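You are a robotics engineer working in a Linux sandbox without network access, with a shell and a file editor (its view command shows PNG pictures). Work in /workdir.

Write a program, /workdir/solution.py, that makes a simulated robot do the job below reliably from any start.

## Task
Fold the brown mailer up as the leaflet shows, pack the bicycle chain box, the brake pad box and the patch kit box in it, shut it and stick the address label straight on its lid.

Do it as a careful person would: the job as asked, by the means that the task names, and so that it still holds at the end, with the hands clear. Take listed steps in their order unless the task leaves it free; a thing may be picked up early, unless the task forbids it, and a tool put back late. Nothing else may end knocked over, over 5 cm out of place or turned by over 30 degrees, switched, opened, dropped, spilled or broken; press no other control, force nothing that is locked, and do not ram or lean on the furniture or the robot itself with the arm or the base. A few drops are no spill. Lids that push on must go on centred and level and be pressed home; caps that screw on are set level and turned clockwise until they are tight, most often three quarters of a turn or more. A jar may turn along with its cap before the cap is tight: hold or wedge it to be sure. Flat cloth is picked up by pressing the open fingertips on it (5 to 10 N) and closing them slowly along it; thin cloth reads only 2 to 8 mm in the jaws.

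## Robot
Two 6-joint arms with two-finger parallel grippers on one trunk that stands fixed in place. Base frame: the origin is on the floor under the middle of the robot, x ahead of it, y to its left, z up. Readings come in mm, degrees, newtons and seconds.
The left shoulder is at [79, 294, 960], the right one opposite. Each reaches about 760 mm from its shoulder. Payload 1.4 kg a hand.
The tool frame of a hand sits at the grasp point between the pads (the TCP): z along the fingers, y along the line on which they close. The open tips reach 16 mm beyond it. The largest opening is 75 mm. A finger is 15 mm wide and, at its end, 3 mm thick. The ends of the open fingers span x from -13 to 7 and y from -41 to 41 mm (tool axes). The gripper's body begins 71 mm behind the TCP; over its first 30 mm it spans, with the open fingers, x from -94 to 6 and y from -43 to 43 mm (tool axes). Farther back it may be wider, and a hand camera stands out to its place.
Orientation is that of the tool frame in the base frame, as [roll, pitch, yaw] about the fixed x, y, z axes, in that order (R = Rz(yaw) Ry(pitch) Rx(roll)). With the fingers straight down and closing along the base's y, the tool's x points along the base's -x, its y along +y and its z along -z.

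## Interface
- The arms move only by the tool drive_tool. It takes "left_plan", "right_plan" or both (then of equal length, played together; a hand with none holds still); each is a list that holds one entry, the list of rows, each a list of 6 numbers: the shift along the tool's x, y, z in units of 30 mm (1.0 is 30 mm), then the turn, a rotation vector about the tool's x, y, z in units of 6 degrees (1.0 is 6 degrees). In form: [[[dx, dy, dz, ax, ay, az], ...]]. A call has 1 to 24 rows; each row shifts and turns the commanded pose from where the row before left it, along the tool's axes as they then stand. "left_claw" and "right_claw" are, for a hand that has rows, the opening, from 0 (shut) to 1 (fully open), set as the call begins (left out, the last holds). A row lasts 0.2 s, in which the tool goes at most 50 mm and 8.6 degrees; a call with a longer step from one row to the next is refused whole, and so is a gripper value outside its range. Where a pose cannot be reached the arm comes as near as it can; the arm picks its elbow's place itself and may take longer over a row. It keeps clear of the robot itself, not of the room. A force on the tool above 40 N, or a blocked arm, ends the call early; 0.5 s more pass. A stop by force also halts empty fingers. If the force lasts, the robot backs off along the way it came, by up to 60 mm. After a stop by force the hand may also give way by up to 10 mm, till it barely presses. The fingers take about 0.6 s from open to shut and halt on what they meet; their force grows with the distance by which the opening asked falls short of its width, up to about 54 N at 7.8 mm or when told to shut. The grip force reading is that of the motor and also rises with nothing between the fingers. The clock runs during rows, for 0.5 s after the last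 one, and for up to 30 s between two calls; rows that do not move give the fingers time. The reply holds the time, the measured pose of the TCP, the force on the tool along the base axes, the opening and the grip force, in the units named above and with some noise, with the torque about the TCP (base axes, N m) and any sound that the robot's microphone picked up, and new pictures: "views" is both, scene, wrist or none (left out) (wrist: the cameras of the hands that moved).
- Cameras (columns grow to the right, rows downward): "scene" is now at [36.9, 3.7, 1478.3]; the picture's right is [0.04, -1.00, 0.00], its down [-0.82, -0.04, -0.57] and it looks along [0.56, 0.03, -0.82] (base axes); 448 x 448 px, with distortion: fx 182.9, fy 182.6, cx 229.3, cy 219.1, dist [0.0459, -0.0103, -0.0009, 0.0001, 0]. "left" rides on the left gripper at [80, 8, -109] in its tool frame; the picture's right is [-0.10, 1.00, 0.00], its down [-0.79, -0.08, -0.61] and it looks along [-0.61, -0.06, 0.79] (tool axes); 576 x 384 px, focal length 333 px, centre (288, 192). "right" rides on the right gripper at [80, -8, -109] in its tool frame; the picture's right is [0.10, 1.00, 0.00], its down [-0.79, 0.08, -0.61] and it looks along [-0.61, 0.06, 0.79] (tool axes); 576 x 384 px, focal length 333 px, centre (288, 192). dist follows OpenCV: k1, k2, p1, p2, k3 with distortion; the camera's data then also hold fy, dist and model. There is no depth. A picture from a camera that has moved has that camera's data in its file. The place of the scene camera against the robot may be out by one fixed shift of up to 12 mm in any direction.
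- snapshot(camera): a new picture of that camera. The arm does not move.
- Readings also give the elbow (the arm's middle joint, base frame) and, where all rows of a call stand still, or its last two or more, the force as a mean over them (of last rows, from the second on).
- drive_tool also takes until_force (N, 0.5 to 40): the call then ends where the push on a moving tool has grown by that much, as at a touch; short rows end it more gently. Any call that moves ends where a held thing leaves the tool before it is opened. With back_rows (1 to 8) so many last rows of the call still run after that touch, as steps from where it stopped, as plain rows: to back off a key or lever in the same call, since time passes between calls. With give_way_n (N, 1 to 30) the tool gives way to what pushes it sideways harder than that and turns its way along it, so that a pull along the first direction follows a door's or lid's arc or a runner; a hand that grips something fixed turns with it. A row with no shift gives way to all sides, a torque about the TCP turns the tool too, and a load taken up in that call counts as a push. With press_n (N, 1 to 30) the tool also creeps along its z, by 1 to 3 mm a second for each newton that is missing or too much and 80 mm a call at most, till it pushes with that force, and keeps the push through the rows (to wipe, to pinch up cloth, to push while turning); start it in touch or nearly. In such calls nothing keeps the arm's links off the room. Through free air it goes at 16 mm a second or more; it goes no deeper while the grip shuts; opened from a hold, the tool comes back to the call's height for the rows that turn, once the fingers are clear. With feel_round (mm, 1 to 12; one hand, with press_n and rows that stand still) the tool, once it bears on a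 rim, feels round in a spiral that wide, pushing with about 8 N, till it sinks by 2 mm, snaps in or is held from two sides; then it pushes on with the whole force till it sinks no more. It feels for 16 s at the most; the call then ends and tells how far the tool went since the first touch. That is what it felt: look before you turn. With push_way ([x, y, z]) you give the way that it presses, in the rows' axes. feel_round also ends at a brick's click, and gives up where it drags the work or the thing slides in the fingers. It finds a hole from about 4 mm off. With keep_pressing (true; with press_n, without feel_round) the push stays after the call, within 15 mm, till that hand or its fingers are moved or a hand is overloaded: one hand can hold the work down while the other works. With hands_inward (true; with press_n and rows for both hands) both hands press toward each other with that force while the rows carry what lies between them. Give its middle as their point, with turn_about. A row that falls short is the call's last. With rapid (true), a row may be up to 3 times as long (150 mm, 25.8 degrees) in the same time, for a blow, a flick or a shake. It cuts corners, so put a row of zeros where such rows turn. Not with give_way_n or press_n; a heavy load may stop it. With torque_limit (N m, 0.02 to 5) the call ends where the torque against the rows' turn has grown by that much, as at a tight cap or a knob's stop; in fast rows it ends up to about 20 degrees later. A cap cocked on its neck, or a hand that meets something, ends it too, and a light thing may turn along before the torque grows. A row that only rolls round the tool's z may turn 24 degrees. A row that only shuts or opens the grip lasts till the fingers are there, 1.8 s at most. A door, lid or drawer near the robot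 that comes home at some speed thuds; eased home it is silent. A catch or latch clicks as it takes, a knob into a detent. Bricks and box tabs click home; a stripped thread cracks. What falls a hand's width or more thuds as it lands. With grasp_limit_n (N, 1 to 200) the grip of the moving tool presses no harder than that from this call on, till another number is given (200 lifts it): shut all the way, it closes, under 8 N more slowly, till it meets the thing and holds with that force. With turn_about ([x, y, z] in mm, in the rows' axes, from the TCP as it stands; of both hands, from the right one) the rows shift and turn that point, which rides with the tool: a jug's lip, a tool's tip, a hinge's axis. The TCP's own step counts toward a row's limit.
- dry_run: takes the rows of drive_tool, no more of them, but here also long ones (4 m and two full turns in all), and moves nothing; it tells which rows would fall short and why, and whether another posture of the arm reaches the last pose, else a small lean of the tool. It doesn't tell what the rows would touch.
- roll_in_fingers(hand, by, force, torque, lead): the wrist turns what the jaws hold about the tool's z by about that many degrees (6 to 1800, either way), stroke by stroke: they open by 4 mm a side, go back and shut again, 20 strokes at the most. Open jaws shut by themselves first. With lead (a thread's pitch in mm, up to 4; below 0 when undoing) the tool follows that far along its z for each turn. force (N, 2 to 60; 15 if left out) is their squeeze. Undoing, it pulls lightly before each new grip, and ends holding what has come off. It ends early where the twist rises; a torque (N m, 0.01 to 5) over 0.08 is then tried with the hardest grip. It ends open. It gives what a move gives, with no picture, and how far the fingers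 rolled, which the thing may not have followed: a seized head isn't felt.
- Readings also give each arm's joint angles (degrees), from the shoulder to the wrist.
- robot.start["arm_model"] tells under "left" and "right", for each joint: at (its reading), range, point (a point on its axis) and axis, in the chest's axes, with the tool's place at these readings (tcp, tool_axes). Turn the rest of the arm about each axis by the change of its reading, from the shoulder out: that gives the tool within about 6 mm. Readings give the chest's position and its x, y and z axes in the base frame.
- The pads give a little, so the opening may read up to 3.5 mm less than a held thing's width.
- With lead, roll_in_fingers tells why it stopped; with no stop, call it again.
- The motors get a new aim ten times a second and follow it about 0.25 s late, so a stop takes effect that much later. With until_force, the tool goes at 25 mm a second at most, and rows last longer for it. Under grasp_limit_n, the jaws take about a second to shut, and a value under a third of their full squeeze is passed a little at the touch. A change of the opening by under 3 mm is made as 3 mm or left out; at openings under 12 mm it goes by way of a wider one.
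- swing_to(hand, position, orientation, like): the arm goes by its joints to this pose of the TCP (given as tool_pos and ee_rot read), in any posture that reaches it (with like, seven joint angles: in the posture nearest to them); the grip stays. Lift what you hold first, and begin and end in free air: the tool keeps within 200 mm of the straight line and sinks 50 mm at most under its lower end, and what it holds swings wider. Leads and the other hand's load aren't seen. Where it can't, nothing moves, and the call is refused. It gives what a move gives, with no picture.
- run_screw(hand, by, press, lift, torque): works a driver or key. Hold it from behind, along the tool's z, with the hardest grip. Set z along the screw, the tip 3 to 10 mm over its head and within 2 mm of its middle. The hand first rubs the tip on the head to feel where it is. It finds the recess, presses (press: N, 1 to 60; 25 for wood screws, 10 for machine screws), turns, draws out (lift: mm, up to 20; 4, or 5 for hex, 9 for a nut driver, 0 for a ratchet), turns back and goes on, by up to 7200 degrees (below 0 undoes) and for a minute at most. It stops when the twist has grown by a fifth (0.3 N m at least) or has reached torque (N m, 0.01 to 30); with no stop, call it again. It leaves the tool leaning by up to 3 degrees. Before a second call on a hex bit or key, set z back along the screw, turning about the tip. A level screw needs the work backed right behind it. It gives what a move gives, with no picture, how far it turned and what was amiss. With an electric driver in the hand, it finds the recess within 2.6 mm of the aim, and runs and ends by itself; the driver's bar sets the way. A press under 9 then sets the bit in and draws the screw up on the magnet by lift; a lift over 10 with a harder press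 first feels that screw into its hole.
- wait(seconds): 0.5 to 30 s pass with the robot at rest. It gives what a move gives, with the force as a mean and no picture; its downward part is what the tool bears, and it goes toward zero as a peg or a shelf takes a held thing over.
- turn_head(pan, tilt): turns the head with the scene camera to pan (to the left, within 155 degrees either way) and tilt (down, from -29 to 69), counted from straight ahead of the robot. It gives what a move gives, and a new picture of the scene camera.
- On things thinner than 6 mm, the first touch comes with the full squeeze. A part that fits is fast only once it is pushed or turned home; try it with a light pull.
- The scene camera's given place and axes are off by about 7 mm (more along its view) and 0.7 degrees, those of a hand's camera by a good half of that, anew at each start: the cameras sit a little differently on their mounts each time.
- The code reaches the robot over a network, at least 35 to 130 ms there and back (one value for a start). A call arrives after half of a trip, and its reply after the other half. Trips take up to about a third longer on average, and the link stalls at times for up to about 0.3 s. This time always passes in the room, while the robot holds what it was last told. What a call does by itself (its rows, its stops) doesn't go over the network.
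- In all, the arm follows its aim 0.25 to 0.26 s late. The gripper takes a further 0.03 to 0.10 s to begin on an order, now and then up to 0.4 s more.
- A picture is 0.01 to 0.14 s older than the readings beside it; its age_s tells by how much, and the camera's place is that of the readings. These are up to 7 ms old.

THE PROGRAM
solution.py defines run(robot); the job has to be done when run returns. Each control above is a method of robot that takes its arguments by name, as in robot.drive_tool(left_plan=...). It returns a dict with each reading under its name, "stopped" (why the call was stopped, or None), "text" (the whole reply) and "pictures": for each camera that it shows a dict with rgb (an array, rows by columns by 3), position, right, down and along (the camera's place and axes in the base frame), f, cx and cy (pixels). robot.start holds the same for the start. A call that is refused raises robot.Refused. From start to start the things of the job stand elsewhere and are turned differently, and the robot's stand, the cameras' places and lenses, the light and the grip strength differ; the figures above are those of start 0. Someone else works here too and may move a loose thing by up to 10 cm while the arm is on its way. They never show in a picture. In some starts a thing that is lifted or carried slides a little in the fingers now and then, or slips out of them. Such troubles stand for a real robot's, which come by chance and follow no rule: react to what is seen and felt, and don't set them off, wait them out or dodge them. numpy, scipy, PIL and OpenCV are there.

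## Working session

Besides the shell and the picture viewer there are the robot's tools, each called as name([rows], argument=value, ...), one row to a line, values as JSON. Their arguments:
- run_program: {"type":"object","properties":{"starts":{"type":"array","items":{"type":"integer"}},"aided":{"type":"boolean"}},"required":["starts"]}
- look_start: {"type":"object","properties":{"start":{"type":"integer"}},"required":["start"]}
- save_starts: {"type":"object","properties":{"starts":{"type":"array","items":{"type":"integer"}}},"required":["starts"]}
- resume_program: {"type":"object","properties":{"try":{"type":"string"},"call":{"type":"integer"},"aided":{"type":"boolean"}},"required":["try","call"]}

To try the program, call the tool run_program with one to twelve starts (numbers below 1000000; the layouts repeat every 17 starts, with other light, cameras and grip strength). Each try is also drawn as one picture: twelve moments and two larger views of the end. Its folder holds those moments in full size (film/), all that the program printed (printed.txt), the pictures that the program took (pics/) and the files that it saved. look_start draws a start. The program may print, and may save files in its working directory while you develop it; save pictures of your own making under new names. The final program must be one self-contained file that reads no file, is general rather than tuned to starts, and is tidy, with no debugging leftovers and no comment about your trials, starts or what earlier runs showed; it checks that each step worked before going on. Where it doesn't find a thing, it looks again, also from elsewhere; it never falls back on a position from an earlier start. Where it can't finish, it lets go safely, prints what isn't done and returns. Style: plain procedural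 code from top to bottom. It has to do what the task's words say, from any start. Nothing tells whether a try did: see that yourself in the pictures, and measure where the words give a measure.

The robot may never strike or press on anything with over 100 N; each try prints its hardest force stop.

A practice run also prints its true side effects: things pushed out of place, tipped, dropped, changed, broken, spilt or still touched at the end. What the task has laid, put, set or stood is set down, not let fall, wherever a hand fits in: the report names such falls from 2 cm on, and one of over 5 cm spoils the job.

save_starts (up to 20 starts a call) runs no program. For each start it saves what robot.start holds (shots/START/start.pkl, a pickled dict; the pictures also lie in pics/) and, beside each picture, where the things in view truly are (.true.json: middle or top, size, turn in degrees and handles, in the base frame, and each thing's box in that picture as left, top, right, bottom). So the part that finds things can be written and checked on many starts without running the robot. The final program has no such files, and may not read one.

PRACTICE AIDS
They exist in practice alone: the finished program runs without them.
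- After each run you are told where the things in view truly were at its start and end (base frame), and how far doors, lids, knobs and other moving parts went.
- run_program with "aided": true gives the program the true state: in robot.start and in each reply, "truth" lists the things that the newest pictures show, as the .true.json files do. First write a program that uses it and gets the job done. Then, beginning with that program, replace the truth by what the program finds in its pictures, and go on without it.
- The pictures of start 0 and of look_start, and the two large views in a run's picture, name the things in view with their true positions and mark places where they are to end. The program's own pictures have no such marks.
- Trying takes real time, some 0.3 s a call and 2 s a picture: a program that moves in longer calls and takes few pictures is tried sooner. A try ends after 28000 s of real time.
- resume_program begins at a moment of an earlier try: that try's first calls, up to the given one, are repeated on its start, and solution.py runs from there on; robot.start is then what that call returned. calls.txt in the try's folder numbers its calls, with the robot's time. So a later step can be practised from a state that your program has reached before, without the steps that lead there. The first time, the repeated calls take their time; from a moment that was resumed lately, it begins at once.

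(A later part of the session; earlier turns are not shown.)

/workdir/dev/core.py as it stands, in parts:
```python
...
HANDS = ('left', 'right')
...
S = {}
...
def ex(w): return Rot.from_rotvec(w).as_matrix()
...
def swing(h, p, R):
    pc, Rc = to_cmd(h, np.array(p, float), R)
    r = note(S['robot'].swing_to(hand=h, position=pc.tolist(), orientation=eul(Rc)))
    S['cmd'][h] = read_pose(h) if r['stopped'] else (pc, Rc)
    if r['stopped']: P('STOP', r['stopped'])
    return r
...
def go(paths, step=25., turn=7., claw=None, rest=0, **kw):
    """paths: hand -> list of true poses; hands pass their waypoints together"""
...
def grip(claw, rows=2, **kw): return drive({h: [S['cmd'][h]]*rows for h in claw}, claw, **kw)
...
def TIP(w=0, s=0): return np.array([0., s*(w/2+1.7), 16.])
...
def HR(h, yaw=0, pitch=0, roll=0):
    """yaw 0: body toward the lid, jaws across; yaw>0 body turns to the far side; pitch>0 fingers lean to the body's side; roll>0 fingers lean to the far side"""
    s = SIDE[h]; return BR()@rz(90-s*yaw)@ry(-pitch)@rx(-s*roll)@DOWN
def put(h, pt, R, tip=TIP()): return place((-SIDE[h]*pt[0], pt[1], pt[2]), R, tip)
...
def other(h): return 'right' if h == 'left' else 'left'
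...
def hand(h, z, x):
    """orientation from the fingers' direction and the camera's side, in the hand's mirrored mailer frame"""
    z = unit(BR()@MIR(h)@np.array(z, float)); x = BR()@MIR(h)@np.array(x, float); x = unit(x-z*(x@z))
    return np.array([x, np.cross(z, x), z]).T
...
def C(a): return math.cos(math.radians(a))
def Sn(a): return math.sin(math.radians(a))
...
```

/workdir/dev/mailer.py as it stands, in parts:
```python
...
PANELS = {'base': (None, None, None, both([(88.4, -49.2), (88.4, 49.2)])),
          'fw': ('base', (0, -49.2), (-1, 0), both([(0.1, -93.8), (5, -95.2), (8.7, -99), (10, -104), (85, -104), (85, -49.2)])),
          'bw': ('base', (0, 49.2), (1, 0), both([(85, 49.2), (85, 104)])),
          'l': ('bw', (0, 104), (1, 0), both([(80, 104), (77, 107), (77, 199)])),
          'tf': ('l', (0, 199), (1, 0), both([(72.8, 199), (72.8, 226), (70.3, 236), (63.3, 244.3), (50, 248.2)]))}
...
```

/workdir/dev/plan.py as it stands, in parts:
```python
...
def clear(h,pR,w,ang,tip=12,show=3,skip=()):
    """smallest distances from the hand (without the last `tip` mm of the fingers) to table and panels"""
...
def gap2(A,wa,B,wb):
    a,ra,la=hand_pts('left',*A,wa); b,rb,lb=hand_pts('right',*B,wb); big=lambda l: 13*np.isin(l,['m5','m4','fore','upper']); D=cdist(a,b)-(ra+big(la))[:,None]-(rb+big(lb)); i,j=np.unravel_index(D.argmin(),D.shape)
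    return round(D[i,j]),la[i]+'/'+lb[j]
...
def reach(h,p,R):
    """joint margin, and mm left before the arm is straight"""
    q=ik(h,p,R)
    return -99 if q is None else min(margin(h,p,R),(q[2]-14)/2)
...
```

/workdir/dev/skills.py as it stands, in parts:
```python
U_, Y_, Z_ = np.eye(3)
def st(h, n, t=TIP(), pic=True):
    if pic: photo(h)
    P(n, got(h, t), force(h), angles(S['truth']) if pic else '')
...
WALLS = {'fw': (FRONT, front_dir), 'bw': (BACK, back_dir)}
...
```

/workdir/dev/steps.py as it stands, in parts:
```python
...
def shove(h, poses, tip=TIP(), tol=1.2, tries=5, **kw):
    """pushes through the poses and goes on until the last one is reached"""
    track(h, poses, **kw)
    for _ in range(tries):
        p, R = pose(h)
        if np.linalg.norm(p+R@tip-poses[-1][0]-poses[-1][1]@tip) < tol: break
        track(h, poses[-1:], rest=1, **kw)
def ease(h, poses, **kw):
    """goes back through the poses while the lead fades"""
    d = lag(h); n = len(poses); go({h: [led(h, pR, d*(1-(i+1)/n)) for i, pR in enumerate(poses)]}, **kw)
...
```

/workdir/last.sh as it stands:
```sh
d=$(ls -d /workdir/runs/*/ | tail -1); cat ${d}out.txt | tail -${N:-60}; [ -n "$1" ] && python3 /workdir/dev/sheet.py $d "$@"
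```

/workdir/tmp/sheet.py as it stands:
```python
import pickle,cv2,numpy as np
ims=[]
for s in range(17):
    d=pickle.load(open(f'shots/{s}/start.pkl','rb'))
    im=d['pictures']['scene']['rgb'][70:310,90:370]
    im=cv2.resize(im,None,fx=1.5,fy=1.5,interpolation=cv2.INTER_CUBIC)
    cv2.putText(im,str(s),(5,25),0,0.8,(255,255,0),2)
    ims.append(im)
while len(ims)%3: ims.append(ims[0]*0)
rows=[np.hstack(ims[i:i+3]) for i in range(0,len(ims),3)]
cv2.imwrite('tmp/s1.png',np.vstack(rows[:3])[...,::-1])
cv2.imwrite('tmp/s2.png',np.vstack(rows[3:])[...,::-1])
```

```bash
cd /workdir; cat dev/plan.py dev/vis.py dev/sheet.py; cat runs/032_start12/out.txt; ls runs/032_start12 runs/032_start12/pics | head -60; cat tmp/lg.py tmp/gp.py; ls tmp/*.py
```

```text
import sys
for f in ('base','vis','core','mailer'): exec(open(f'/workdir/dev/{f}.py').read())
S['box']=np.array([430.,0,-90]); S['cal']={h:np.zeros(15) for h in HANDS}; S['out']=sys.stdout
def _finger():
    out=[]
    for z in np.r_[np.arange(16,-42,-3.),-42,-52,-62]:
        x0=np.interp(-z,[-16,0,20,33,42],[-6,-19,-47,-70,-95]); t=np.interp(-z,[-16,42,62],[3,22,25])
        for x in np.linspace(x0,7,max(3,int((7-x0)/5))): out+=[(x,0,z),(x,t,z)]
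        for y in np.linspace(0,t,4)[1:-1]: out+=[(x0,y,z),(7,y,z)]
    return np.array(out)
FING=_finger()
BODY=np.array([(x,y,z) for x in np.linspace(-95,8,11) for y in np.linspace(-43,43,9) for z in (-62,-76,-90) if z==-62 or abs(y)==43 or x in(-95,8)])
def hand_pts(h,p,R,w):
    """points, radii, labels in the world"""
    L=[FING*[1,s,1]+[0,s*w/2,0] for s in(-1,1)]+[BODY,np.array([(-44,0,z) for z in range(-100,-200,-15)]),np.array([(86,8*SIDE[h],-118)])]
    pts=[p+a@R.T for a in L]; rad=[0,0,0,29,17]; lab=['f-','f+','body','cyl','cam']
    q=ik(h,p,R)
    if q is not None:
        _,_,J,A=fk(h,q,True); d=unit(np.cross(J[4]-J[3],A[3])); d=d*np.sign(d@(J[3]-J[2])) if 0 else -A[4]*(1 if h=='left' else -1)*-1
        d=A[4]*np.sign(A[4]@np.cross(J[4]-J[3],A[3]))
        t=np.linspace(0,1,8)[:,None]
        pts+=[J[4]+d*np.array([[45],[60],[78]]),J[3]+(J[4]-J[3])*t[:4],J[2]+(J[3]-J[2])*t,J[1]+(J[2]-J[1])*t]; rad+=[36,38,38,45]; lab+=['m5','m4','fore','upper']
    return np.vstack(pts),np.repeat(rad,[len(a) for a in pts]).astype(float),np.repeat(lab,[len(a) for a in pts])
def poly_dist(P,poly):
    poly=np.array(poly,float); a=poly; b=np.roll(poly,-1,0); e=b-a; d=P[:,None,:2]-a
    t=np.clip((d*e).sum(2)/((e*e).sum(1)+1e-9),0,1); dist=np.linalg.norm(d-t[...,None]*e,axis=2).min(1)
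    ins=((((a[:,1]>P[:,None,1])!=(b[:,1]>P[:,None,1]))&(P[:,None,0]<a[:,0]+e[:,0]*d[...,1]/(e[:,1]+1e-12))).sum(1)%2)==1
    return np.hypot(np.where(ins,0,dist),P[:,2])
def clear(h,pR,w,ang,tip=12,show=3,skip=()):
    """smallest distances from the hand (without the last `tip` mm of the fingers) to table and panels"""
    pts,rad,lab=hand_pts(h,*pR,w); loc=(pts-pR[0])@pR[1]; m=loc[:,2]<=16-tip
    Rm,tm=box_frame(); Q=((pts-tm)@Rm+[0,0,CARD])[m]; rad,lab=rad[m],lab[m]; out=[]
    d=Q[:,2]-rad; out.append((d.min(),'table',lab[d.argmin()]))
    for n,(R,t) in frames(ang).items():
        if n in skip: continue
        d=poly_dist((Q-t)@R,PANELS[n][3])-1.5-rad; out.append((d.min(),n,lab[d.argmin()]))
    out.sort(); return out if show is None else ' '.join('%s/%s %.0f'%(b,c,a) for a,b,c in out[:show])
from scipy.spatial.distance import cdist
def gap2(A,wa,B,wb):
    a,ra,la=hand_pts('left',*A,wa); b,rb,lb=hand_pts('right',*B,wb); big=lambda l: 13*np.isin(l,['m5','m4','fore','upper']); D=cdist(a,b)-(ra+big(la))[:,None]-(rb+big(lb)); i,j=np.unravel_index(D.argmin(),D.shape)
    return round(D[i,j]),la[i]+'/'+lb[j]
import itertools
BOXES=[np.array([425.,20,-90]),np.array([425.,70,-90])]
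def reach(h,p,R):
    """joint margin, and mm left before the arm is straight"""
    q=ik(h,p,R)
    return -99 if q is None else min(margin(h,p,R),(q[2]-14)/2)
def on(panel,ang,pt,side=0):
    """mailer coordinates of a flat point of a panel; side +1 = inner (upper) face"""
    R,t=frames(ang)[panel]; return R@np.array([pt[0],pt[1],side*1.5])+t
def search(h,items,w=0,tip=None,yaws=range(-75,151,15),pitches=range(-30,61,10),rolls=range(-45,61,15),others=(),n=5,cap=12,trim=12,skip=()):
    """items: (point in mirrored coords, angles); others: functions giving (pose,width) of the other hand"""
    tip=TIP() if tip is None else tip; out=[]
    for o in itertools.product(yaws,pitches,rolls):
        m=99
        for b in BOXES:
            S['box']=b; R=HR(h,*o); m=min([m]+[reach(h,*put(h,pt,R,tip)) for pt,a in items])
        if m<4: continue
        c=99;g=99; S['box']=BOXES[0]; R=HR(h,*o)
        for pt,a in items:
            r=clear(h,put(h,pt,R,tip),w,a,trim,None,skip)[0]
            if r[0]<c: c,cw=r[0],r[1]+'/'+r[2]
            if c<-1: break
        if c<-1: continue
        for b in BOXES:
            S['box']=b; R=HR(h,*o)
            for f in others:
                for pt,a in items[::max(1,len(items)-1)]:
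                    A=(put(h,pt,R,tip),w); B=f(); g=min(g,gap2(*A,*B)[0] if h=='left' else gap2(*B,*A)[0])
        out.append((min(c,cap)+min(m,15)/5+min(g-10,30)/4*(1 if g>10 else 4),o,round(m),round(c,1),cw,g))
    out.sort(reverse=True); S['box']=BOXES[0]
    for r in out[:n]: print('  ',r[1:])
from scipy.ndimage import map_coordinates
HALF = [(0,-93.5),(5,-94.8),(8.7,-98.5),(10,-103.6),(85,-103.6),(85,-101.6),(104,-100.6),(129.5,-85.6),(129.5,-56),(127,-52.5),(129.5,-50.4),(143.3,-50.4),(143.3,-46.4),(203,-43.7),
        (203,-9),(205.5,-8),(205.5,8),(203,9),(203,43.9),(143.3,46.6),(143.3,50.6),(129.5,50.6),(127,52.5),(129.5,56),(129.5,85.8),(104,100.8),(85,101.8),(80,104),(80,106.5),(90.5,109.7),(101.8,117),(113.3,131.6),
        (122.8,147),(122.8,175.8),(77,191.3),(77,198.3),(72.5,198.3),(72.5,225),(70,235),(63,243.3),(50,247.2),(0,247.2)]
OUTLINE = np.array(HALF + [(-x, y) for x, y in HALF[-2:0:-1]], float)*1.004
def samples(poly, step=5., trim=2., least=9.):
    P, N = [], []
    for a, b in zip(poly, np.roll(poly, -1, 0)):
        l = np.linalg.norm(b-a)
        if l < least: continue
        t = (b-a)/l
        for s in np.linspace(trim, l-trim, max(2, int(l/step))):
            P.append(a+s*t); N.append([t[1], -t[0]])
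    return np.array(P), np.array(N)
def cam_of(pic): return np.array([pic['right'], pic['down'], pic['along']]).T, np.array(pic['position'], float)
def project(pic, R, c, W):
    C = (W-c)@R; z = np.maximum(C[:, 2:], 1.); x = C[:, :2]/z
    if 'dist' in pic:
        k1, k2, p1, p2, k3 = pic['dist']; r2 = np.minimum((x*x).sum(1), 4); u, v = x.T; g = 1+r2*(k1+r2*(k2+r2*k3))
        x = np.c_[u*g+2*p1*u*v+p2*(r2+2*u*u), v*g+p1*(r2+2*v*v)+2*p2*u*v]
    return x*[pic['f'], pic.get('fy', pic['f'])]+[pic['cx']-.5, pic['cy']-.5]
def at(img, uv): return map_coordinates(img, [uv[..., 1], uv[..., 0]], order=1, mode='nearest')
def brownness(pic):
    a = cv2.GaussianBlur(pic['rgb'].astype(np.float32), (0, 0), 0.6)
    return (a[..., 0]-a[..., 2])/(a.sum(2)+30)
def free_mask(pic):
    dark = (cv2.GaussianBlur(pic['rgb'].max(2), (0, 0), 1) < 75).astype(np.uint8)
    dark = cv2.morphologyEx(dark, cv2.MORPH_OPEN, np.ones((5, 5)))
    return cv2.erode(1-dark, np.ones((9, 9)), borderValue=0).astype(np.float32)
def fit_flat(pic, R, c, Rm, tm):
    """camera pose from the flat outline"""
    B = brownness(pic); ok = free_mask(pic)
    lift = lambda Q: np.c_[Q, np.zeros(len(Q))]@Rm.T+tm
    P, N = samples(OUTLINE); drop = 1.6*(((((c-tm)@Rm)[:2]-P)*N).sum(1) > 0)[:, None]*Rm[:, 2]
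    W = lift(P)-drop; W2 = lift(P+N)-drop
    lo, hi = np.percentile(B[ok > 0], [20, 85]); M = np.clip((B-(lo+hi)/2)/(hi-lo)*4, -1, 1)*ok
    Wi, Wo = lift(P-4*N), lift(P+4*N)
    Ms = cv2.GaussianBlur(M, (0, 0), 2); best = None
    for roll in (-6, -3, 0, 3, 6):
        R1 = R@rz(roll); ui, uo = project(pic, R1, c, Wi), project(pic, R1, c, Wo)
        g = np.arange(-48, 49, 3.); D = np.stack(np.meshgrid(g, g), -1).reshape(-1, 1, 2)
        f = lambda u: map_coordinates(Ms, [u[..., 1], u[..., 0]], order=0, cval=0)
        sc = (f(ui+D)-f(uo+D)).sum(1); k = sc.argmax()
        if best is None or sc[k] > best[0]: best = sc[k], R1@Rot.from_rotvec([D[k, 0, 1]/pic['f'], -D[k, 0, 0]/pic['f'], 0]).as_matrix()
    R = best[1]
    for rng in (16, 10, 6, 4, 3):
        u = project(pic, R, c, W); t = project(pic, R, c, lift(P+N[:, ::-1]*[-1, 1])-drop)-u; n = np.c_[t[:, 1], -t[:, 0]]; n /= np.linalg.norm(n, axis=1)[:, None]+1e-9
        n *= np.sign((n*(project(pic, R, c, W2)-u)).sum(1))[:, None]
        s = np.arange(-rng-2, rng+2.1, 0.5); uv = u[:, None]+n[:, None]*s[None, :, None]
        v = at(B, uv); good = at(ok, uv) > .99
        d = (v[:, :-6]-v[:, 6:])*(good[:, :-6] & good[:, 6:]); ss = s[3:-3]; k = np.clip(d.argmax(1), 2, len(ss)-3); i = np.arange(len(k))
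        w = np.stack([np.maximum(d[i, k+j]-.6*d[i, k], 0) for j in range(-2, 3)], 1); off = ss[k]+(w@np.arange(-1, 1.1, .5))/(w.sum(1)+1e-9)
        m = (d[i, k] > .35*(hi-lo)) & good[i, k] & good[i, k+6]
        if m.sum() < 20: return None
        tgt = u+n*off[:, None]
        res = lambda x: ((project(pic, R@Rot.from_rotvec(x[:3]).as_matrix(), c+x[3:], W[m])-tgt[m])*n[m]).sum(1)
        sol = least_squares(lambda x: np.r_[res(x), x[:3]*5, x[3:]/60], np.zeros(6), loss='cauchy', f_scale=rng/5, x_scale=[.003]*3+[1]*3)
        R = R@Rot.from_rotvec(sol.x[:3]).as_matrix(); c = c+sol.x[3:]; e = res(sol.x)
    J = sol.jac; cov = np.linalg.inv(J.T@J)*1.0
    return R, c, e, P[m], N[m], tgt[m], n[m], cov
MOUNT = {'left': (np.array([80, 8, -110.]), Rot.from_matrix([[-0.0978, -0.7869, -0.6092], [0.9952, -0.0771, -0.0601], [0.0004, -0.6122, 0.7907]]).as_matrix()),
         'right': (np.array([80, -8, -110.]), Rot.from_matrix([[0.0971, -0.7869, -0.6094], [0.9953, 0.0771, 0.0591], [0.0005, -0.6123, 0.7907]]).as_matrix())}
def tip_points(width): return np.array([[7.3, s*(width/2+2.2), 10.] for s in (-1, 1)])
def find_tips(pic, h, width):
    g = pic['rgb'].astype(np.float32).mean(2); out = []
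    guess = project(pic, MOUNT[h][1], MOUNT[h][0], tip_points(width))
    for s, (u0, v0) in zip((-1, 1), guess):
        u0, v0 = int(u0), int(v0); w = cv2.resize(g[v0-30:v0+50, u0-45:u0+45], None, fx=4, fy=4, interpolation=cv2.INTER_LINEAR)
        bg, fg = np.median(w[:60]), np.percentile(w[240:], 10)
        if bg < fg+60: return None
        dark = cv2.morphologyEx((w < (bg+fg)/2).astype(np.uint8), cv2.MORPH_OPEN, np.ones((9, 9)))
        n, lab = cv2.connectedComponents(dark); k = np.bincount(lab[-1][lab[-1] > 0], minlength=2).argmax()
        m = lab == k; top = np.nonzero(m.sum(1) >= 10)[0]
        if k == 0 or top[0] < 20 or top[0] > 230: return None
        row = np.nonzero(m[top[0]+12])[0]
        if not 20 < len(row) < 55: return None
        u = row[0]-.5 if s < 0 else row[-1]+.5
        out.append([u0-45+(u+.5)/4-.5, v0-30+(top[0]+12)/4-.5])
    return np.array(out)
import sys,cv2,numpy as np,glob,os
def sheet(fs,out,cols=3,scale=0.75,flip=True):
    ims=[]
    for f in fs:
        im=cv2.imread(f)
        if 'scene' in f: im=cv2.resize(im[100:300,80:380],(576,384),interpolation=cv2.INTER_CUBIC)
        elif flip: im=im[::-1,::-1]
        im=cv2.resize(im,None,fx=scale,fy=scale,interpolation=cv2.INTER_AREA if scale<1 else cv2.INTER_CUBIC).copy()
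        cv2.putText(im,os.path.basename(f)[:-4],(5,20),0,0.6,(0,255,255),2); ims.append(im)
    while len(ims)%cols: ims.append(ims[0]*0)
    cv2.imwrite(out,np.vstack([np.hstack(ims[i:i+cols]) for i in range(0,len(ims),cols)]))
if __name__=='__main__':
    d=sys.argv[1]; fs=[f for f in sorted(glob.glob(d+'/pics/*.png')) if '/000_' not in f]
    if len(sys.argv)>2: fs=eval('fs['+sys.argv[2]+']')
    sheet(fs,'/workdir/tmp/a.png',int(sys.argv[3]) if len(sys.argv)>3 else 3,float(sys.argv[4]) if len(sys.argv)>4 else 0.75); print(len(fs))
up [ 55.5  84.8 122.9] [ 2.  -5.5 -3.2] bw=103 fw=2 l=2 low=1 row=1 B[446  31 800] -90 t105
back [ 53.3   2.4 118.1] [ 0.6 -3.6 -0.4] bw=65 fw=10 l=1 low=1 row=1 B[413  32 796] -90 t65
down [ 54.  -46.9  36.8] [ 0.1  0.8 -2.5] bw=51 fw=61 l=1 low=1 row=1 B[392  41 757] -67 t6
top cmd 87 hand 85.3 [ 53.2 -43.4  27.4] [ 0.1  1.2 -2.2] bw=51 fw=84 l=1 low=1 row=1 B[389  40 752] -68 t0
back hand 51.3 [ 53.9 -61.6  27. ] [-0.   1.2  0. ] bw=51 fw=49 l=1 low=1 row=1 B[385  37 753] -67 t2
free [ 93.6 -94.   71.4] [ 0.5 -1.8  0.8] bw=51 fw=47 l=1 row=1 B[385  37 751] -67 t0
box [392.8  34.6 -67.2] bw=51 fw=47 l=1 row=1 B[385  37 751] -67 t0
MARK stood 91
pre [134.   97.3  61. ] [0.4 0.5 0. ] bw=51 fw=47 l=1 low=1 B[385  37 751] -67 t0
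in [97.6 75.2 33.4] [-1.2  3.1 -1. ] bw=51 fw=47 l=1 low=1 B[385  37 751] -67 t0
shut [97.3 74.6 34.2] [-1.  1.  0.] bw=51 fw=47 lbe=1 low=1 B[385  37 751] -67 t0
MARK backpinch 100
top cmd 150 hand 149.3 [88.7  9.8 31.3] [  0.1   3.3 -11.5] bw=138 fw=46 l=4 lbe=-7 liw=1 llw=2 low=6 lwt=1 B[406  42 767] -94 t8
back hand 89.6 [93.8 48.1 47.5] [ 0.  -1.4  0.4] bw=89 fw=46 lbe=-1 liw=1 low=1 lwt=1 B[412  54 753] -96 t1
free [146.   48.8  89.9] [-2.4 -6.3  1.1] bw=79 fw=46 lbe=-1 liw=1 lwt=1 B[411  54 751] -95 t0
box [418.8  51.6 -95.2] bw=79 fw=46 lbe=-1 liw=1 lwt=1 B[411  54 751] -95 t0
MARK back 112
top [-34.4 -11.4  30.8] [-0.2  5.8 -9.7] bw=78 fw=146 lbe=-1 lfe=-20 liw=1 lwt=1 rfe=-20 B[413  54 751] -94 t0
free [-10.7 -98.7  69.4] [ 2.8 -1.6  1.1] bw=78 fw=86 lbe=-1 lfe=-8 liw=1 lwt=1 rfe=-8 B[413  54 752] -94 t0
box [420.8  51.6 -94.2] bw=78 fw=86 lbe=-1 lfe=-8 lwt=1 rfe=-8 B[413  54 752] -94 t0
MARK front 142
runs/032_start12:
calls.txt
film
film.png
log.pkl
out.txt
pics
printed.txt
solution.py
states.pkl

runs/032_start12/pics:
069_right.json
069_right.png
087_right.json
087_right.png
091_right.json
091_right.png
099_right.json
099_right.png
103_right.json
103_right.png
108_right.json
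108_right.png
111_right.json
111_right.png
112_right.json
112_right.png
118_left.json
118_left.png
121_left.json
121_left.png
123_left.json
123_left.png
127_left.json
127_left.png
132_left.json
132_left.png
135_left.json
135_left.png
136_left.json
136_left.png
161_right.json
161_right.png
166_right.json
166_right.png
170_right.json
170_right.png
import pickle,sys,numpy as np
L=pickle.load(open(f'/workdir/runs/{sys.argv[1]}/log.pkl','rb')); h=sys.argv[4] if len(sys.argv)>4 else 'left'
for i,(n,k,r) in enumerate(L):
    if int(sys.argv[2])<=i<=int(sys.argv[3]) and 'time' in r:
        print(i,n,len(k.get(h+'_plan',[[]])[0]),k.get(h+'_claw'),r[h+'_tool_pos'],np.delete(r[h+'_joint angles'],2),r[h+'_wrist_force'],r[h+'_width'],'SHORT' if 'short' in r['text'] else '',r['stopped'] or '')
exec(open('/workdir/dev/plan.py').read())
run=sys.argv[1]; L=pickle.load(open(f'/workdir/runs/{run}/log.pkl','rb')); ST=pickle.load(open(f'/workdir/runs/{run}/states.pkl','rb')); b=min(ST)
for i in range(int(sys.argv[2])-b,int(sys.argv[3])-b+1):
    r=L[i][2]
    if 'time' not in r: continue
    s=pickle.loads(ST[b+i]); c=s['cmd']; A={h:(np.array(r[h+'_tool_pos']),mat(r[h+'_ee_rot'])) for h in HANDS}; w={h:r[h+'_width'] for h in HANDS}
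    print(b+i,'SHORT' if 'short' in r['text'] else '     ','cmdR-actL',gap2(A['left'],w['left'],c['right'],w['right']),'cmdL-actR',gap2(c['left'],w['left'],A['right'],w['right']),'cmd-cmd',gap2(c['left'],w['left'],c['right'],w['right']))
tmp/gp.py
tmp/lay.py
tmp/lg.py
tmp/mkcal.py
tmp/p1.py
tmp/p2.py
tmp/p3.py
tmp/p4.py
tmp/p5.py
tmp/p6.py
tmp/p7.py
tmp/replay.py
tmp/sheet.py
tmp/stiff.py
tmp/t.py
tmp/t2.py
tmp/t3.py
tmp/t4.py
tmp/t5.py
tmp/t6.py
tmp/t7.py
tmp/t8.py
tmp/t9.py
```

```bash
cd /workdir; sh last.sh '[2,3,4,5,11,12,16,17,18]' 3 0.75 >/dev/null; ls runs/032_start12/film start0/pics
```

```text
runs/032_start12/film:
00_28s.png
01_44s.png
02_55s.png
03_68s.png
04_82s.png
05_93s.png
06_112s.png
07_125s.png
08_144s.png
09_160s.png
10_180s.png
11_197s.png

start0/pics:
000_left.json
000_left.png
000_right.json
000_right.png
000_scene.json
000_scene.pngTraceback (most recent call last):
  File "/workdir/dev/sheet.py", line 14, in <module>
    if len(sys.argv)>2: fs=eval('fs['+sys.argv[2]+']')
                           ~~~~^^^^^^^^^^^^^^^^^^^^^^^
  File "<string>", line 1, in <module>
TypeError: list indices must be integers or slices, not list
```

View /workdir/tmp/a.png

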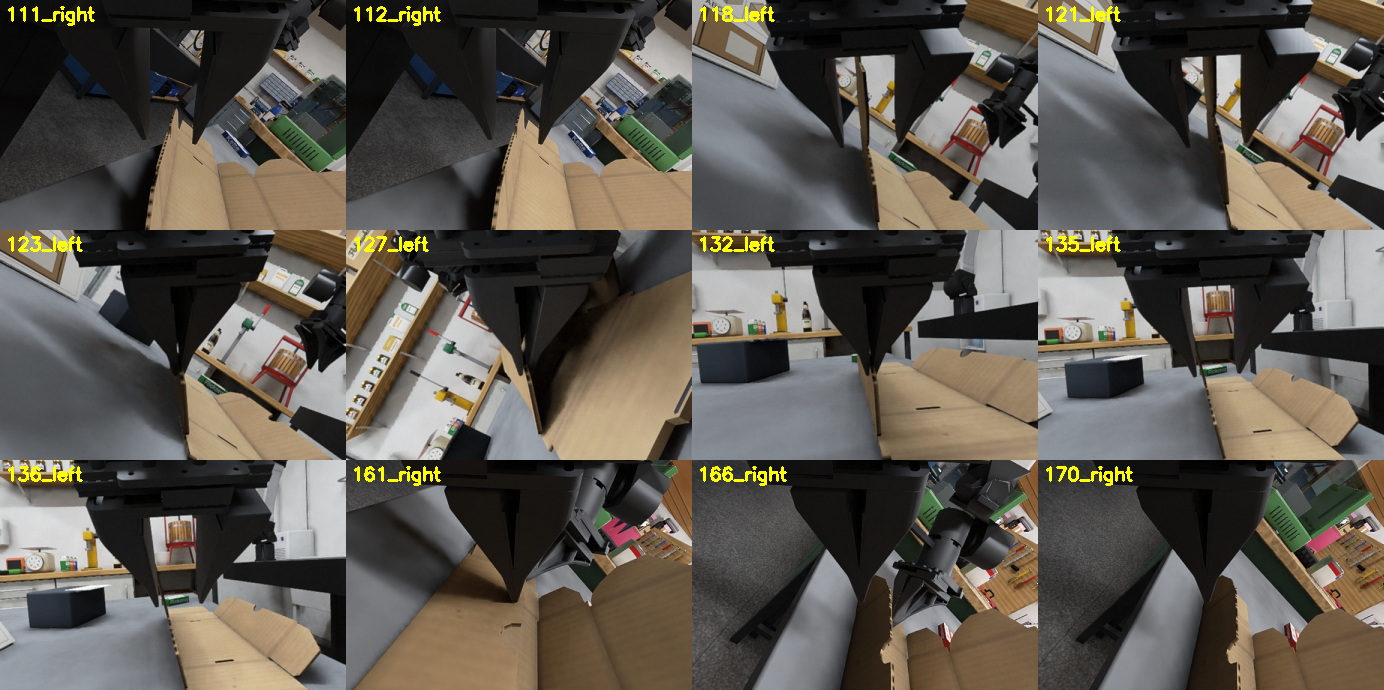

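```bash
cd /workdir
sed -i "s/fs=eval('fs\['+sys.argv\[2\]+'\]')/fs=list(eval('np.array(fs)['+sys.argv[2]+']'))/" dev/sheet.py; cat tmp/p6.py; echo ----; cat tmp/p7.py; echo; cat tmp/lay.py
```

```text
exec(open('/workdir/dev/plan.py').read()); exec(open('/workdir/dev/skills.py').read())
th=np.array([5,0,16.]); h='right'
for b in ((392,60,-92),(392,30,-92),(392,0,-92),(392,30,-85),(392,30,-100)):
  S['box']=np.array(b,float); out=[]
  RH=hand('left',(-Sn(52)*C(15),-Sn(52)*Sn(15),-C(52)),U_); hp=put('left',(28,96,3),RH,th)
  for X,w in ((50,75),(50,45),(65,45)):
    R=hand(h,Y_*Sn(6)-Z_*C(6),U_); t=finger(h,R,w,-Y_); way=lambda a:-Y_*C(a)+Z_*Sn(a)
    out.append(min(gap2(hp,0,pushing(h,put(h,np.array([X,49.2,0])+way(a)*153,R,t),vec(h,-9*way(a)+1.5*way(a+90)+1.5*U_*-1),t),w) for a in (0,15,30,46)))
  def carry(a): d=front_dir(np.interp(a,[20,55,90,112],[45,66,92,112])); return put(h,BACK+55*U_+98.4*front_dir(a)+28*d,wall_hand(h,d,35))
  print(b,out,round(reach('left',*hp)),[round(reach(h,*carry(a))) for a in (20,100,105,108)],min(gap2(hp,0,carry(a),3) for a in (20,60,90,105)))
----
exec(open('/workdir/dev/plan.py').read()); exec(open('/workdir/dev/skills.py').read())
L=pickle.load(open('/workdir/runs/031_start12/log.pkl','rb')); ST=pickle.load(open('/workdir/runs/031_start12/states.pkl','rb'))
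for i,(n,k,r) in enumerate(L):
    if 'text' in r and 'short' in r['text']: print(i+28,[l for l in r['text'].split('\n') if 'short' in l], r['right_joint angles'])
S.update(pickle.loads(ST[91])); h='left'; print(S['cal'])
for b in ((403.8,43.6,-75.2),(390,35,-68),(385,20,-70),(380,35,-62)):
  S['box']=np.array(b,float)
  for lam in (48,55):
    out=[]
    for a in (50,56,62):
      for so in (0,50):
        p,R=on_wall(h,'bw',97,42,lam,a); c=to_cmd(h,p-so*R[:,2],R); q=ik(h,*c); out.append(None if q is None else round(margin(h,*c)))
    print(b,lam,out,ik(h,*to_cmd(h,*on_wall(h,'bw',97,42,lam,56))))

exec(open('/workdir/dev/plan.py').read())
import json
def things(s):
    d={}
    for c in('left','right','scene'):
        for t in json.load(open(f'/workdir/shots/{s}/pics/000_{c}.true.json'))['things']: d[t['name']]=t
    return d
if __name__=='__main__':
  ims=[]
  for s in range(17):
    T=things(s); im=np.full((230,420,3),255,np.uint8); px=lambda P:np.c_[230-np.array(P)[:,1]*.4,(800-np.array(P)[:,0])*.4].astype(np.int32)
    def rect(c,sz,yaw,col): cv2.polylines(im,[px((np.array([[-1,-1],[1,-1],[1,1],[-1,1]])*np.array(sz[:2])/2)@rz(yaw)[:2,:2].T+c[:2])],True,col,1)
    for x in(300,400,500,600,700): cv2.line(im,*map(tuple,px([[x,600],[x,-500]]).tolist()),(225,225,225))
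    for y in range(-400,501,100): cv2.line(im,*map(tuple,px([[230,y],[800,y]]).tolist()),(150,150,150) if y==0 else (225,225,225))
    m=T['brown mailer']; cv2.polylines(im,[px(OUTLINE@rz(m['yaw'])[:2,:2].T+m['centre'][:2])],True,(0,100,200),1)
    for n,col in(('bicycle chain box',(255,0,0)),('brake pad box',(0,0,255)),('patch kit box',(0,160,0)),('address label',(0,0,0))):
        if n in T: t=T[n]; rect(np.array(t['centre']),t['size'],t['yaw'],col)
    if 'address label' in T: t=T['address label']; rect(np.array(t['centre'])+rz(t['yaw'])@[0,53,0],[120,118],t['yaw'],(90,90,90))
    cv2.putText(im,str(s),(3,18),0,.6,(0,0,0),2); cv2.rectangle(im,(0,0),(419,229),(0,0,0)); ims.append(im)
  ims+=[ims[0]*0]*3; cv2.imwrite('/workdir/tmp/a.png',np.vstack([np.hstack(ims[i:i+4]) for i in range(0,20,4)]))
```

```bash
cd /workdir; cat >> dev/core.py <<'E'
def leaning(h, yaw, out=0., near=0.):
    """fingers down with the hand's camera toward the robot (yaw 0) or outward (yaw 90), then the hand leans outward and toward the robot"""
    T = ex(np.radians([near, out, 0])); return hand(h, T@[0, 0, -1.], T@[Sn(yaw), -C(yaw), 0])
E
cat >> dev/plan.py <<'E'
exec(open('/workdir/dev/skills.py').read())
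def score(h,pt,o,a,w=0,tip=None,other=None,trim=12,skip=(),boxes=None,tipf=None):
    """(clearance, what, reach, gap)"""
    boxes=boxes or BOXES; m=99; g=99
    for b in boxes:
        S['box']=b; R=leaning(h,*o); t=tipf(R) if tipf else TIP() if tip is None else tip; pR=put(h,pt,R,t); m=min(m,reach(h,*pR))
        if m<0: return -99,'',m,0
    a2={(k if k in PANELS else k):v for k,v in a.items()}
    c=clear(h,pR,w,a2,trim,None,skip)[0]
    if other and c[0]>-1:
        for b in boxes:
            S['box']=b; R=leaning(h,*o); A=(put(h,pt,R,t),w); B=other(); g=min(g,gap2(*A,*B)[0] if h=='left' else gap2(*B,*A)[0])
    return round(c[0],1),c[1]+'/'+c[2],round(m),g
def best(h,items,yaws=range(-75,151,15),outs=range(-20,61,10),nears=range(-30,61,10),n=4,cap=8,**k):
    out=[]
    for o in itertools.product(yaws,outs,nears):
        if np.hypot(*o[1:])>66: continue
        rs=[]
        for pt,a in items:
            r=score(h,pt,o,a,**k); rs.append(r)
            if r[0]<-.5: break
        c=min(rs); m=min(r[2] for r in rs); g=min(r[3] for r in rs)
        if c[0]>-.5 and m>=3: out.append((min(c[0],cap)+min(m,15)/5+min(g-10,30)/6*(1 if g>10 else 6)-np.hypot(*o[1:])/100,o,c[:2],m,g))
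    out.sort(reverse=True)
    for r in out[:n]: print('  ',r[1:])
    return out
E
cat > tmp/p8.py <<'E'
exec(open('/workdir/dev/plan.py').read())
BOXES=[np.array([421.,52,-92]),np.array([430.,70,-90])]
A=dict(fw=86,bw=84)
print('holder left on base')
for pt in ((0,0,3),(25,0,3),(25,-15,3)):
    print(pt); best('left',[(pt,A),(pt,dict(A,lfe=88,lbe=88))],outs=range(20,61,10),nears=range(-10,41,10),cap=12)
def earpt(key,a,th,s=34,r=16):
    piv,way=WALLS[key]; n=way(a+90); return piv+85*U_+r*way(a)+s*(C(th)*U_+Sn(th)*n)+4.5*(Sn(th)*U_-C(th)*n)
for key,e in (('fw','rfe'),('bw','rbe')):
    for th in (0,45,90,120,150):
        print(key,th); best('right',[(earpt(key,A[key],th),dict(A,**{e:th}))],n=5,trim=8)
E
time python3 tmp/p8.py
```

```text
holder left on base
(0, 0, 3)
   ((60, 20, 20), (np.float64(6.0), 'fw/f-'), 49, 99)
   ((75, 20, 20), (np.float64(4.9), 'fw/body'), 50, 99)
   ((105, 20, 10), (np.float64(4.5), 'fw/body'), 47, 99)
   ((90, 20, 10), (np.float64(4.3), 'tf/m5'), 46, 99)
(25, 0, 3)
   ((60, 20, 20), (np.float64(6.0), 'fw/f-'), 51, 99)
   ((75, 20, 20), (np.float64(4.9), 'fw/body'), 52, 99)
   ((105, 20, 10), (np.float64(4.5), 'fw/body'), 44, 99)
   ((60, 30, 20), (np.float64(3.7), 'fw/body'), 53, 99)
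(25, -15, 3)
   ((75, 20, 10), (np.float64(3.7), 'fw/f-'), 48, 99)
   ((90, 20, 10), (np.float64(3.4), 'fw/f-'), 50, 99)
   ((90, 30, 10), (np.float64(2.2), 'fw/f-'), 53, 99)
   ((75, 30, 10), (np.float64(1.2), 'fw/f-'), 51, 99)
fw 0
   ((90, 0, 60), (np.float64(7.1), 'rfe/f-'), 36, 99)
   ((75, 20, 60), (np.float64(6.8), 'rfe/f-'), 22, 99)
   ((90, 10, 60), (np.float64(6.6), 'rfe/f-'), 33, 99)
   ((75, 10, 60), (np.float64(6.1), 'rfe/f-'), 33, 99)
   ((90, 20, 60), (np.float64(6.0), 'rfe/f-'), 21, 99)
fw 45
   ((135, 40, 40), (np.float64(6.7), 'rfe/f-'), 18, 99)
   ((-45, 40, 40), (np.float64(6.7), 'rfe/f+'), 24, 99)
   ((135, 50, 30), (np.float64(6.0), 'rfe/f-'), 20, 99)
   ((120, 60, 20), (np.float64(6.0), 'rfe/f-'), 25, 99)
   ((120, 50, 30), (np.float64(5.9), 'rfe/f-'), 22, 99)
fw 90
   ((15, 60, 20), (np.float64(7.3), 'rfe/f+'), 43, 99)
   ((0, 60, 10), (np.float64(7.2), 'rfe/f+'), 37, 99)
   ((-15, 60, 10), (np.float64(6.5), 'rfe/f+'), 37, 99)
   ((0, 60, 20), (np.float64(6.5), 'rfe/f+'), 42, 99)
   ((-15, 60, 20), (np.float64(5.9), 'rfe/f+'), 41, 99)
fw 120
   ((135, 60, -10), (np.float64(3.0), 'rfe/f+'), 20, 99)
   ((-15, 60, 10), (np.float64(2.9), 'rfe/f+'), 38, 99)
   ((45, 60, 10), (np.float64(2.8), 'table/cam'), 41, 99)
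   ((45, 50, 20), (np.float64(2.6), 'rfe/f+'), 45, 99)
   ((120, 50, -20), (np.float64(2.4), 'rfe/f+'), 25, 99)
fw 150
   ((75, 50, -10), (np.float64(3.0), 'rfe/f+'), 40, 99)
   ((90, 50, -20), (np.float64(2.6), 'rfe/f+'), 34, 99)
   ((90, 40, -20), (np.float64(1.0), 'rfe/f+'), 31, 99)
   ((-75, 30, -20), (np.float64(0.8), 'rfe/f-'), 20, 99)
   ((75, 50, 0), (np.float64(0.8), 'rfe/f+'), 46, 99)
bw 0
   ((0, 60, 0), (np.float64(0.8), 'rbe/f+'), 30, 99)
   ((-15, 40, 0), (np.float64(0.4), 'rbe/f+'), 30, 99)
   ((0, 50, 0), (np.float64(0.4), 'rbe/f+'), 31, 99)
   ((0, 40, 0), (np.float64(0.3), 'rbe/f+'), 29, 99)
   ((-15, 50, 0), (np.float64(0.4), 'rbe/f+'), 31, 99)
bw 45
   ((60, 60, -20), (np.float64(5.1), 'rlw/f+'), 20, 99)
   ((45, 60, -20), (np.float64(4.9), 'rbe/f+'), 17, 99)
   ((45, 50, -20), (np.float64(4.2), 'rbe/f+'), 15, 99)
   ((30, 60, -20), (np.float64(4.2), 'rbe/f+'), 15, 99)
   ((15, 60, -20), (np.float64(4.0), 'rbe/f+'), 14, 99)
bw 90
   ((0, 60, 0), (np.float64(7.8), 'rbe/f+'), 32, 99)
   ((0, 60, 10), (np.float64(7.2), 'rbe/f+'), 36, 99)
   ((0, 60, -10), (np.float64(6.7), 'rbe/f+'), 28, 99)
   ((-15, 60, 10), (np.float64(6.5), 'rbe/f+'), 36, 99)
   ((0, 60, 20), (np.float64(6.5), 'rbe/f+'), 42, 99)
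bw 120
   ((-30, 50, 30), (np.float64(8.0), 'rbe/f+'), 42, 99)
   ((-15, 50, 40), (np.float64(8.5), 'rbe/f+'), 27, 99)
   ((-30, 50, 40), (np.float64(8.1), 'rbe/f+'), 25, 99)
   ((135, 60, 10), (np.float64(7.1), 'rbe/f-'), 29, 99)
   ((-15, 50, 30), (np.float64(6.6), 'rbe/f+'), 44, 99)
bw 150
   ((-15, 30, 50), (np.float64(4.9), 'rbe/f+'), 38, 99)
   ((0, 30, 50), (np.float64(4.6), 'rbe/f+'), 40, 99)
   ((105, 50, 20), (np.float64(4.5), 'rbe/f-'), 50, 99)
   ((-60, 30, 30), (np.float64(4.3), 'rbe/f+'), 24, 99)
   ((-60, 40, 30), (np.float64(4.0), 'rbe/f+'), 23, 99)
real	2m16.242s
user	2m16.130s
sys	0m0.104s
```

```bash
cd /workdir; cat >> dev/steps.py <<'E'
EAR_HAND = {'bw': [(0, 0, 50, 0), (45, -10, 50, 0), (90, -15, 50, 15), (120, -25, 45, 32), (150, -20, 35, 45)],
            'fw': [(0, 90, 40, 28), (60, 90, 48, 12), (100, 88, 50, 0), (150, 85, 50, -12)]}
def ear_point(key, a, th, s=34, r=17):
    piv, way = WALLS[key]; n = way(a+90); return piv+85*U_+r*way(a)+s*(C(th)*U_+Sn(th)*n)+5*(Sn(th)*U_-C(th)*n)
def ear_lean(key, th): T = np.array(EAR_HAND[key]); return [np.interp(th, T[:, 0], T[:, i]) for i in (1, 2, 3)]
def ear(h, key, a, top=138):
    at_ = lambda th: put(h, ear_point(key, a, th), leaning(h, *ear_lean(key, th)))
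    p, R = at_(-28); swing(h, p-55*R[:, 2], R); grip({h: 0}); go({h: [(p, R)]}, step=12)
    shove(h, [at_(th) for th in np.linspace(0, top, 8)], tol=2); st(h, 'top'); S['robot'].wait(seconds=2)
    ease(h, [at_(th) for th in np.linspace(top, 75, 4)[1:]], step=10); p, R = at_(60); go({h: [(p, R), (p-55*R[:, 2], R)]}); st(h, 'free')
E
cat > tmp/p9.py <<'E'
exec(open('/workdir/dev/plan.py').read()); exec(open('/workdir/dev/steps.py').read())
BOXES=[np.array([421.,52,-92]),np.array([430.,70,-90])]
A=dict(fw=86,bw=80)
for h in HANDS:
  o=other(h); hold=lambda:(put(o,(114,12,3),HR(o,-30,0,38)),0)
  for key,e in (('bw',h[0]+'be'),('fw',h[0]+'fe')):
    for th in (-28,0,20,45,70,90,105,120,138):
        a=dict(A,**{e:max(th,0)}); 
        if key=='fw': a[h[0]+'be']=80
        print(h,key,th,score(h,ear_point(key,A[key],th),ear_lean(key,th),a,other=hold,trim=8),score(h,ear_point(key,A[key],th),ear_lean(key,th),a,trim=8,skip=(e,))[:2])
E
python3 tmp/p9.py | sed 's/np.float64//g'
```

```text
left bw -28 ((7.6), 'lbe/f-', 24, 99) ((15.9), 'table/f+')
left bw 0 ((-0.5), 'lbe/f-', 28, 99) ((15.6), 'low/f+')
left bw 20 ((-1.3), 'lbe/f-', 30, 99) ((17.3), 'low/f+')
left bw 45 ((-0.3), 'lbe/f-', 33, 99) ((18.3), 'low/f+')
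left bw 70 ((2.2), 'lbe/f-', 38, 99) ((19.0), 'llw/body')
left bw 90 ((4.9), 'lbe/f-', 38, 99) ((15.5), 'llw/body')
left bw 105 ((6.4), 'lbe/f-', 42, 99) ((15.4), 'llw/body')
left bw 120 ((8.2), 'lbe/f-', 45, 99) ((13.5), 'llw/f-')
left bw 138 ((1.1), 'llw/f-', 39, 99) ((1.1), 'llw/f-')
left fw -28 ((16.1), 'lfe/f+', 15, 99) ((16.1), 'table/f-')
left fw 0 ((0.9), 'lfe/f+', 19, 99) ((17.2), 'table/f-')
left fw 20 ((0.9), 'lfe/f+', 27, 99) ((15.2), 'low/f-')
left fw 45 ((-0.4), 'lfe/f+', 37, 99) ((16.4), 'low/f-')
left fw 70 ((0.2), 'lfe/f+', 39, 99) ((17.4), 'low/f-')
left fw 90 ((1.5), 'lfe/f-', 39, 99) ((18.2), 'lbe/f+')
left fw 105 ((0.8), 'lfe/f-', 38, 99) ((13.8), 'lbe/f+')
left fw 120 ((0.6), 'lfe/f-', 38, 99) ((11.5), 'lbe/f+')
left fw 138 ((1.2), 'lfe/f-', 37, 99) ((10.5), 'lbe/f+')
right bw -28 ((7.6), 'rbe/f+', 27, 99) ((15.9), 'table/f-')
right bw 0 ((-0.5), 'rbe/f+', 30, 99) ((15.6), 'row/f-')
right bw 20 ((-1.3), 'rbe/f-', 33, 99) ((17.3), 'row/f-')
right bw 45 ((-0.3), 'rbe/f+', 36, 99) ((18.3), 'row/f-')
right bw 70 ((2.2), 'rbe/f+', 43, 99) ((19.0), 'rlw/body')
right bw 90 ((4.9), 'rbe/f+', 48, 99) ((15.5), 'rlw/body')
right bw 105 ((6.4), 'rbe/f+', 52, 99) ((15.4), 'rlw/body')
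right bw 120 ((8.2), 'rbe/f+', 46, 99) ((13.5), 'rlw/f+')
right bw 138 ((1.1), 'rlw/f+', 43, 99) ((1.1), 'rlw/f+')
right fw -28 ((16.1), 'rfe/f-', 23, 99) ((16.1), 'table/f+')
right fw 0 ((0.9), 'rfe/f-', 25, 99) ((17.2), 'table/f+')
right fw 20 ((0.9), 'rfe/f-', 30, 99) ((15.2), 'row/f+')
right fw 45 ((-0.4), 'rfe/f-', 37, 99) ((16.4), 'row/f+')
right fw 70 ((0.2), 'rfe/f-', 46, 99) ((17.4), 'row/f+')
right fw 90 ((1.5), 'rfe/f+', 47, 99) ((18.2), 'rbe/f-')
right fw 105 ((0.8), 'rfe/f+', 44, 99) ((13.8), 'rbe/f-')
right fw 120 ((0.6), 'rfe/f+', 42, 99) ((11.5), 'rbe/f-')
right fw 138 ((1.2), 'rfe/f+', 40, 99) ((10.5), 'rbe/f-')
```

```bash
cd /workdir; python3 tmp/lay.py
```

```text
(no output)
```

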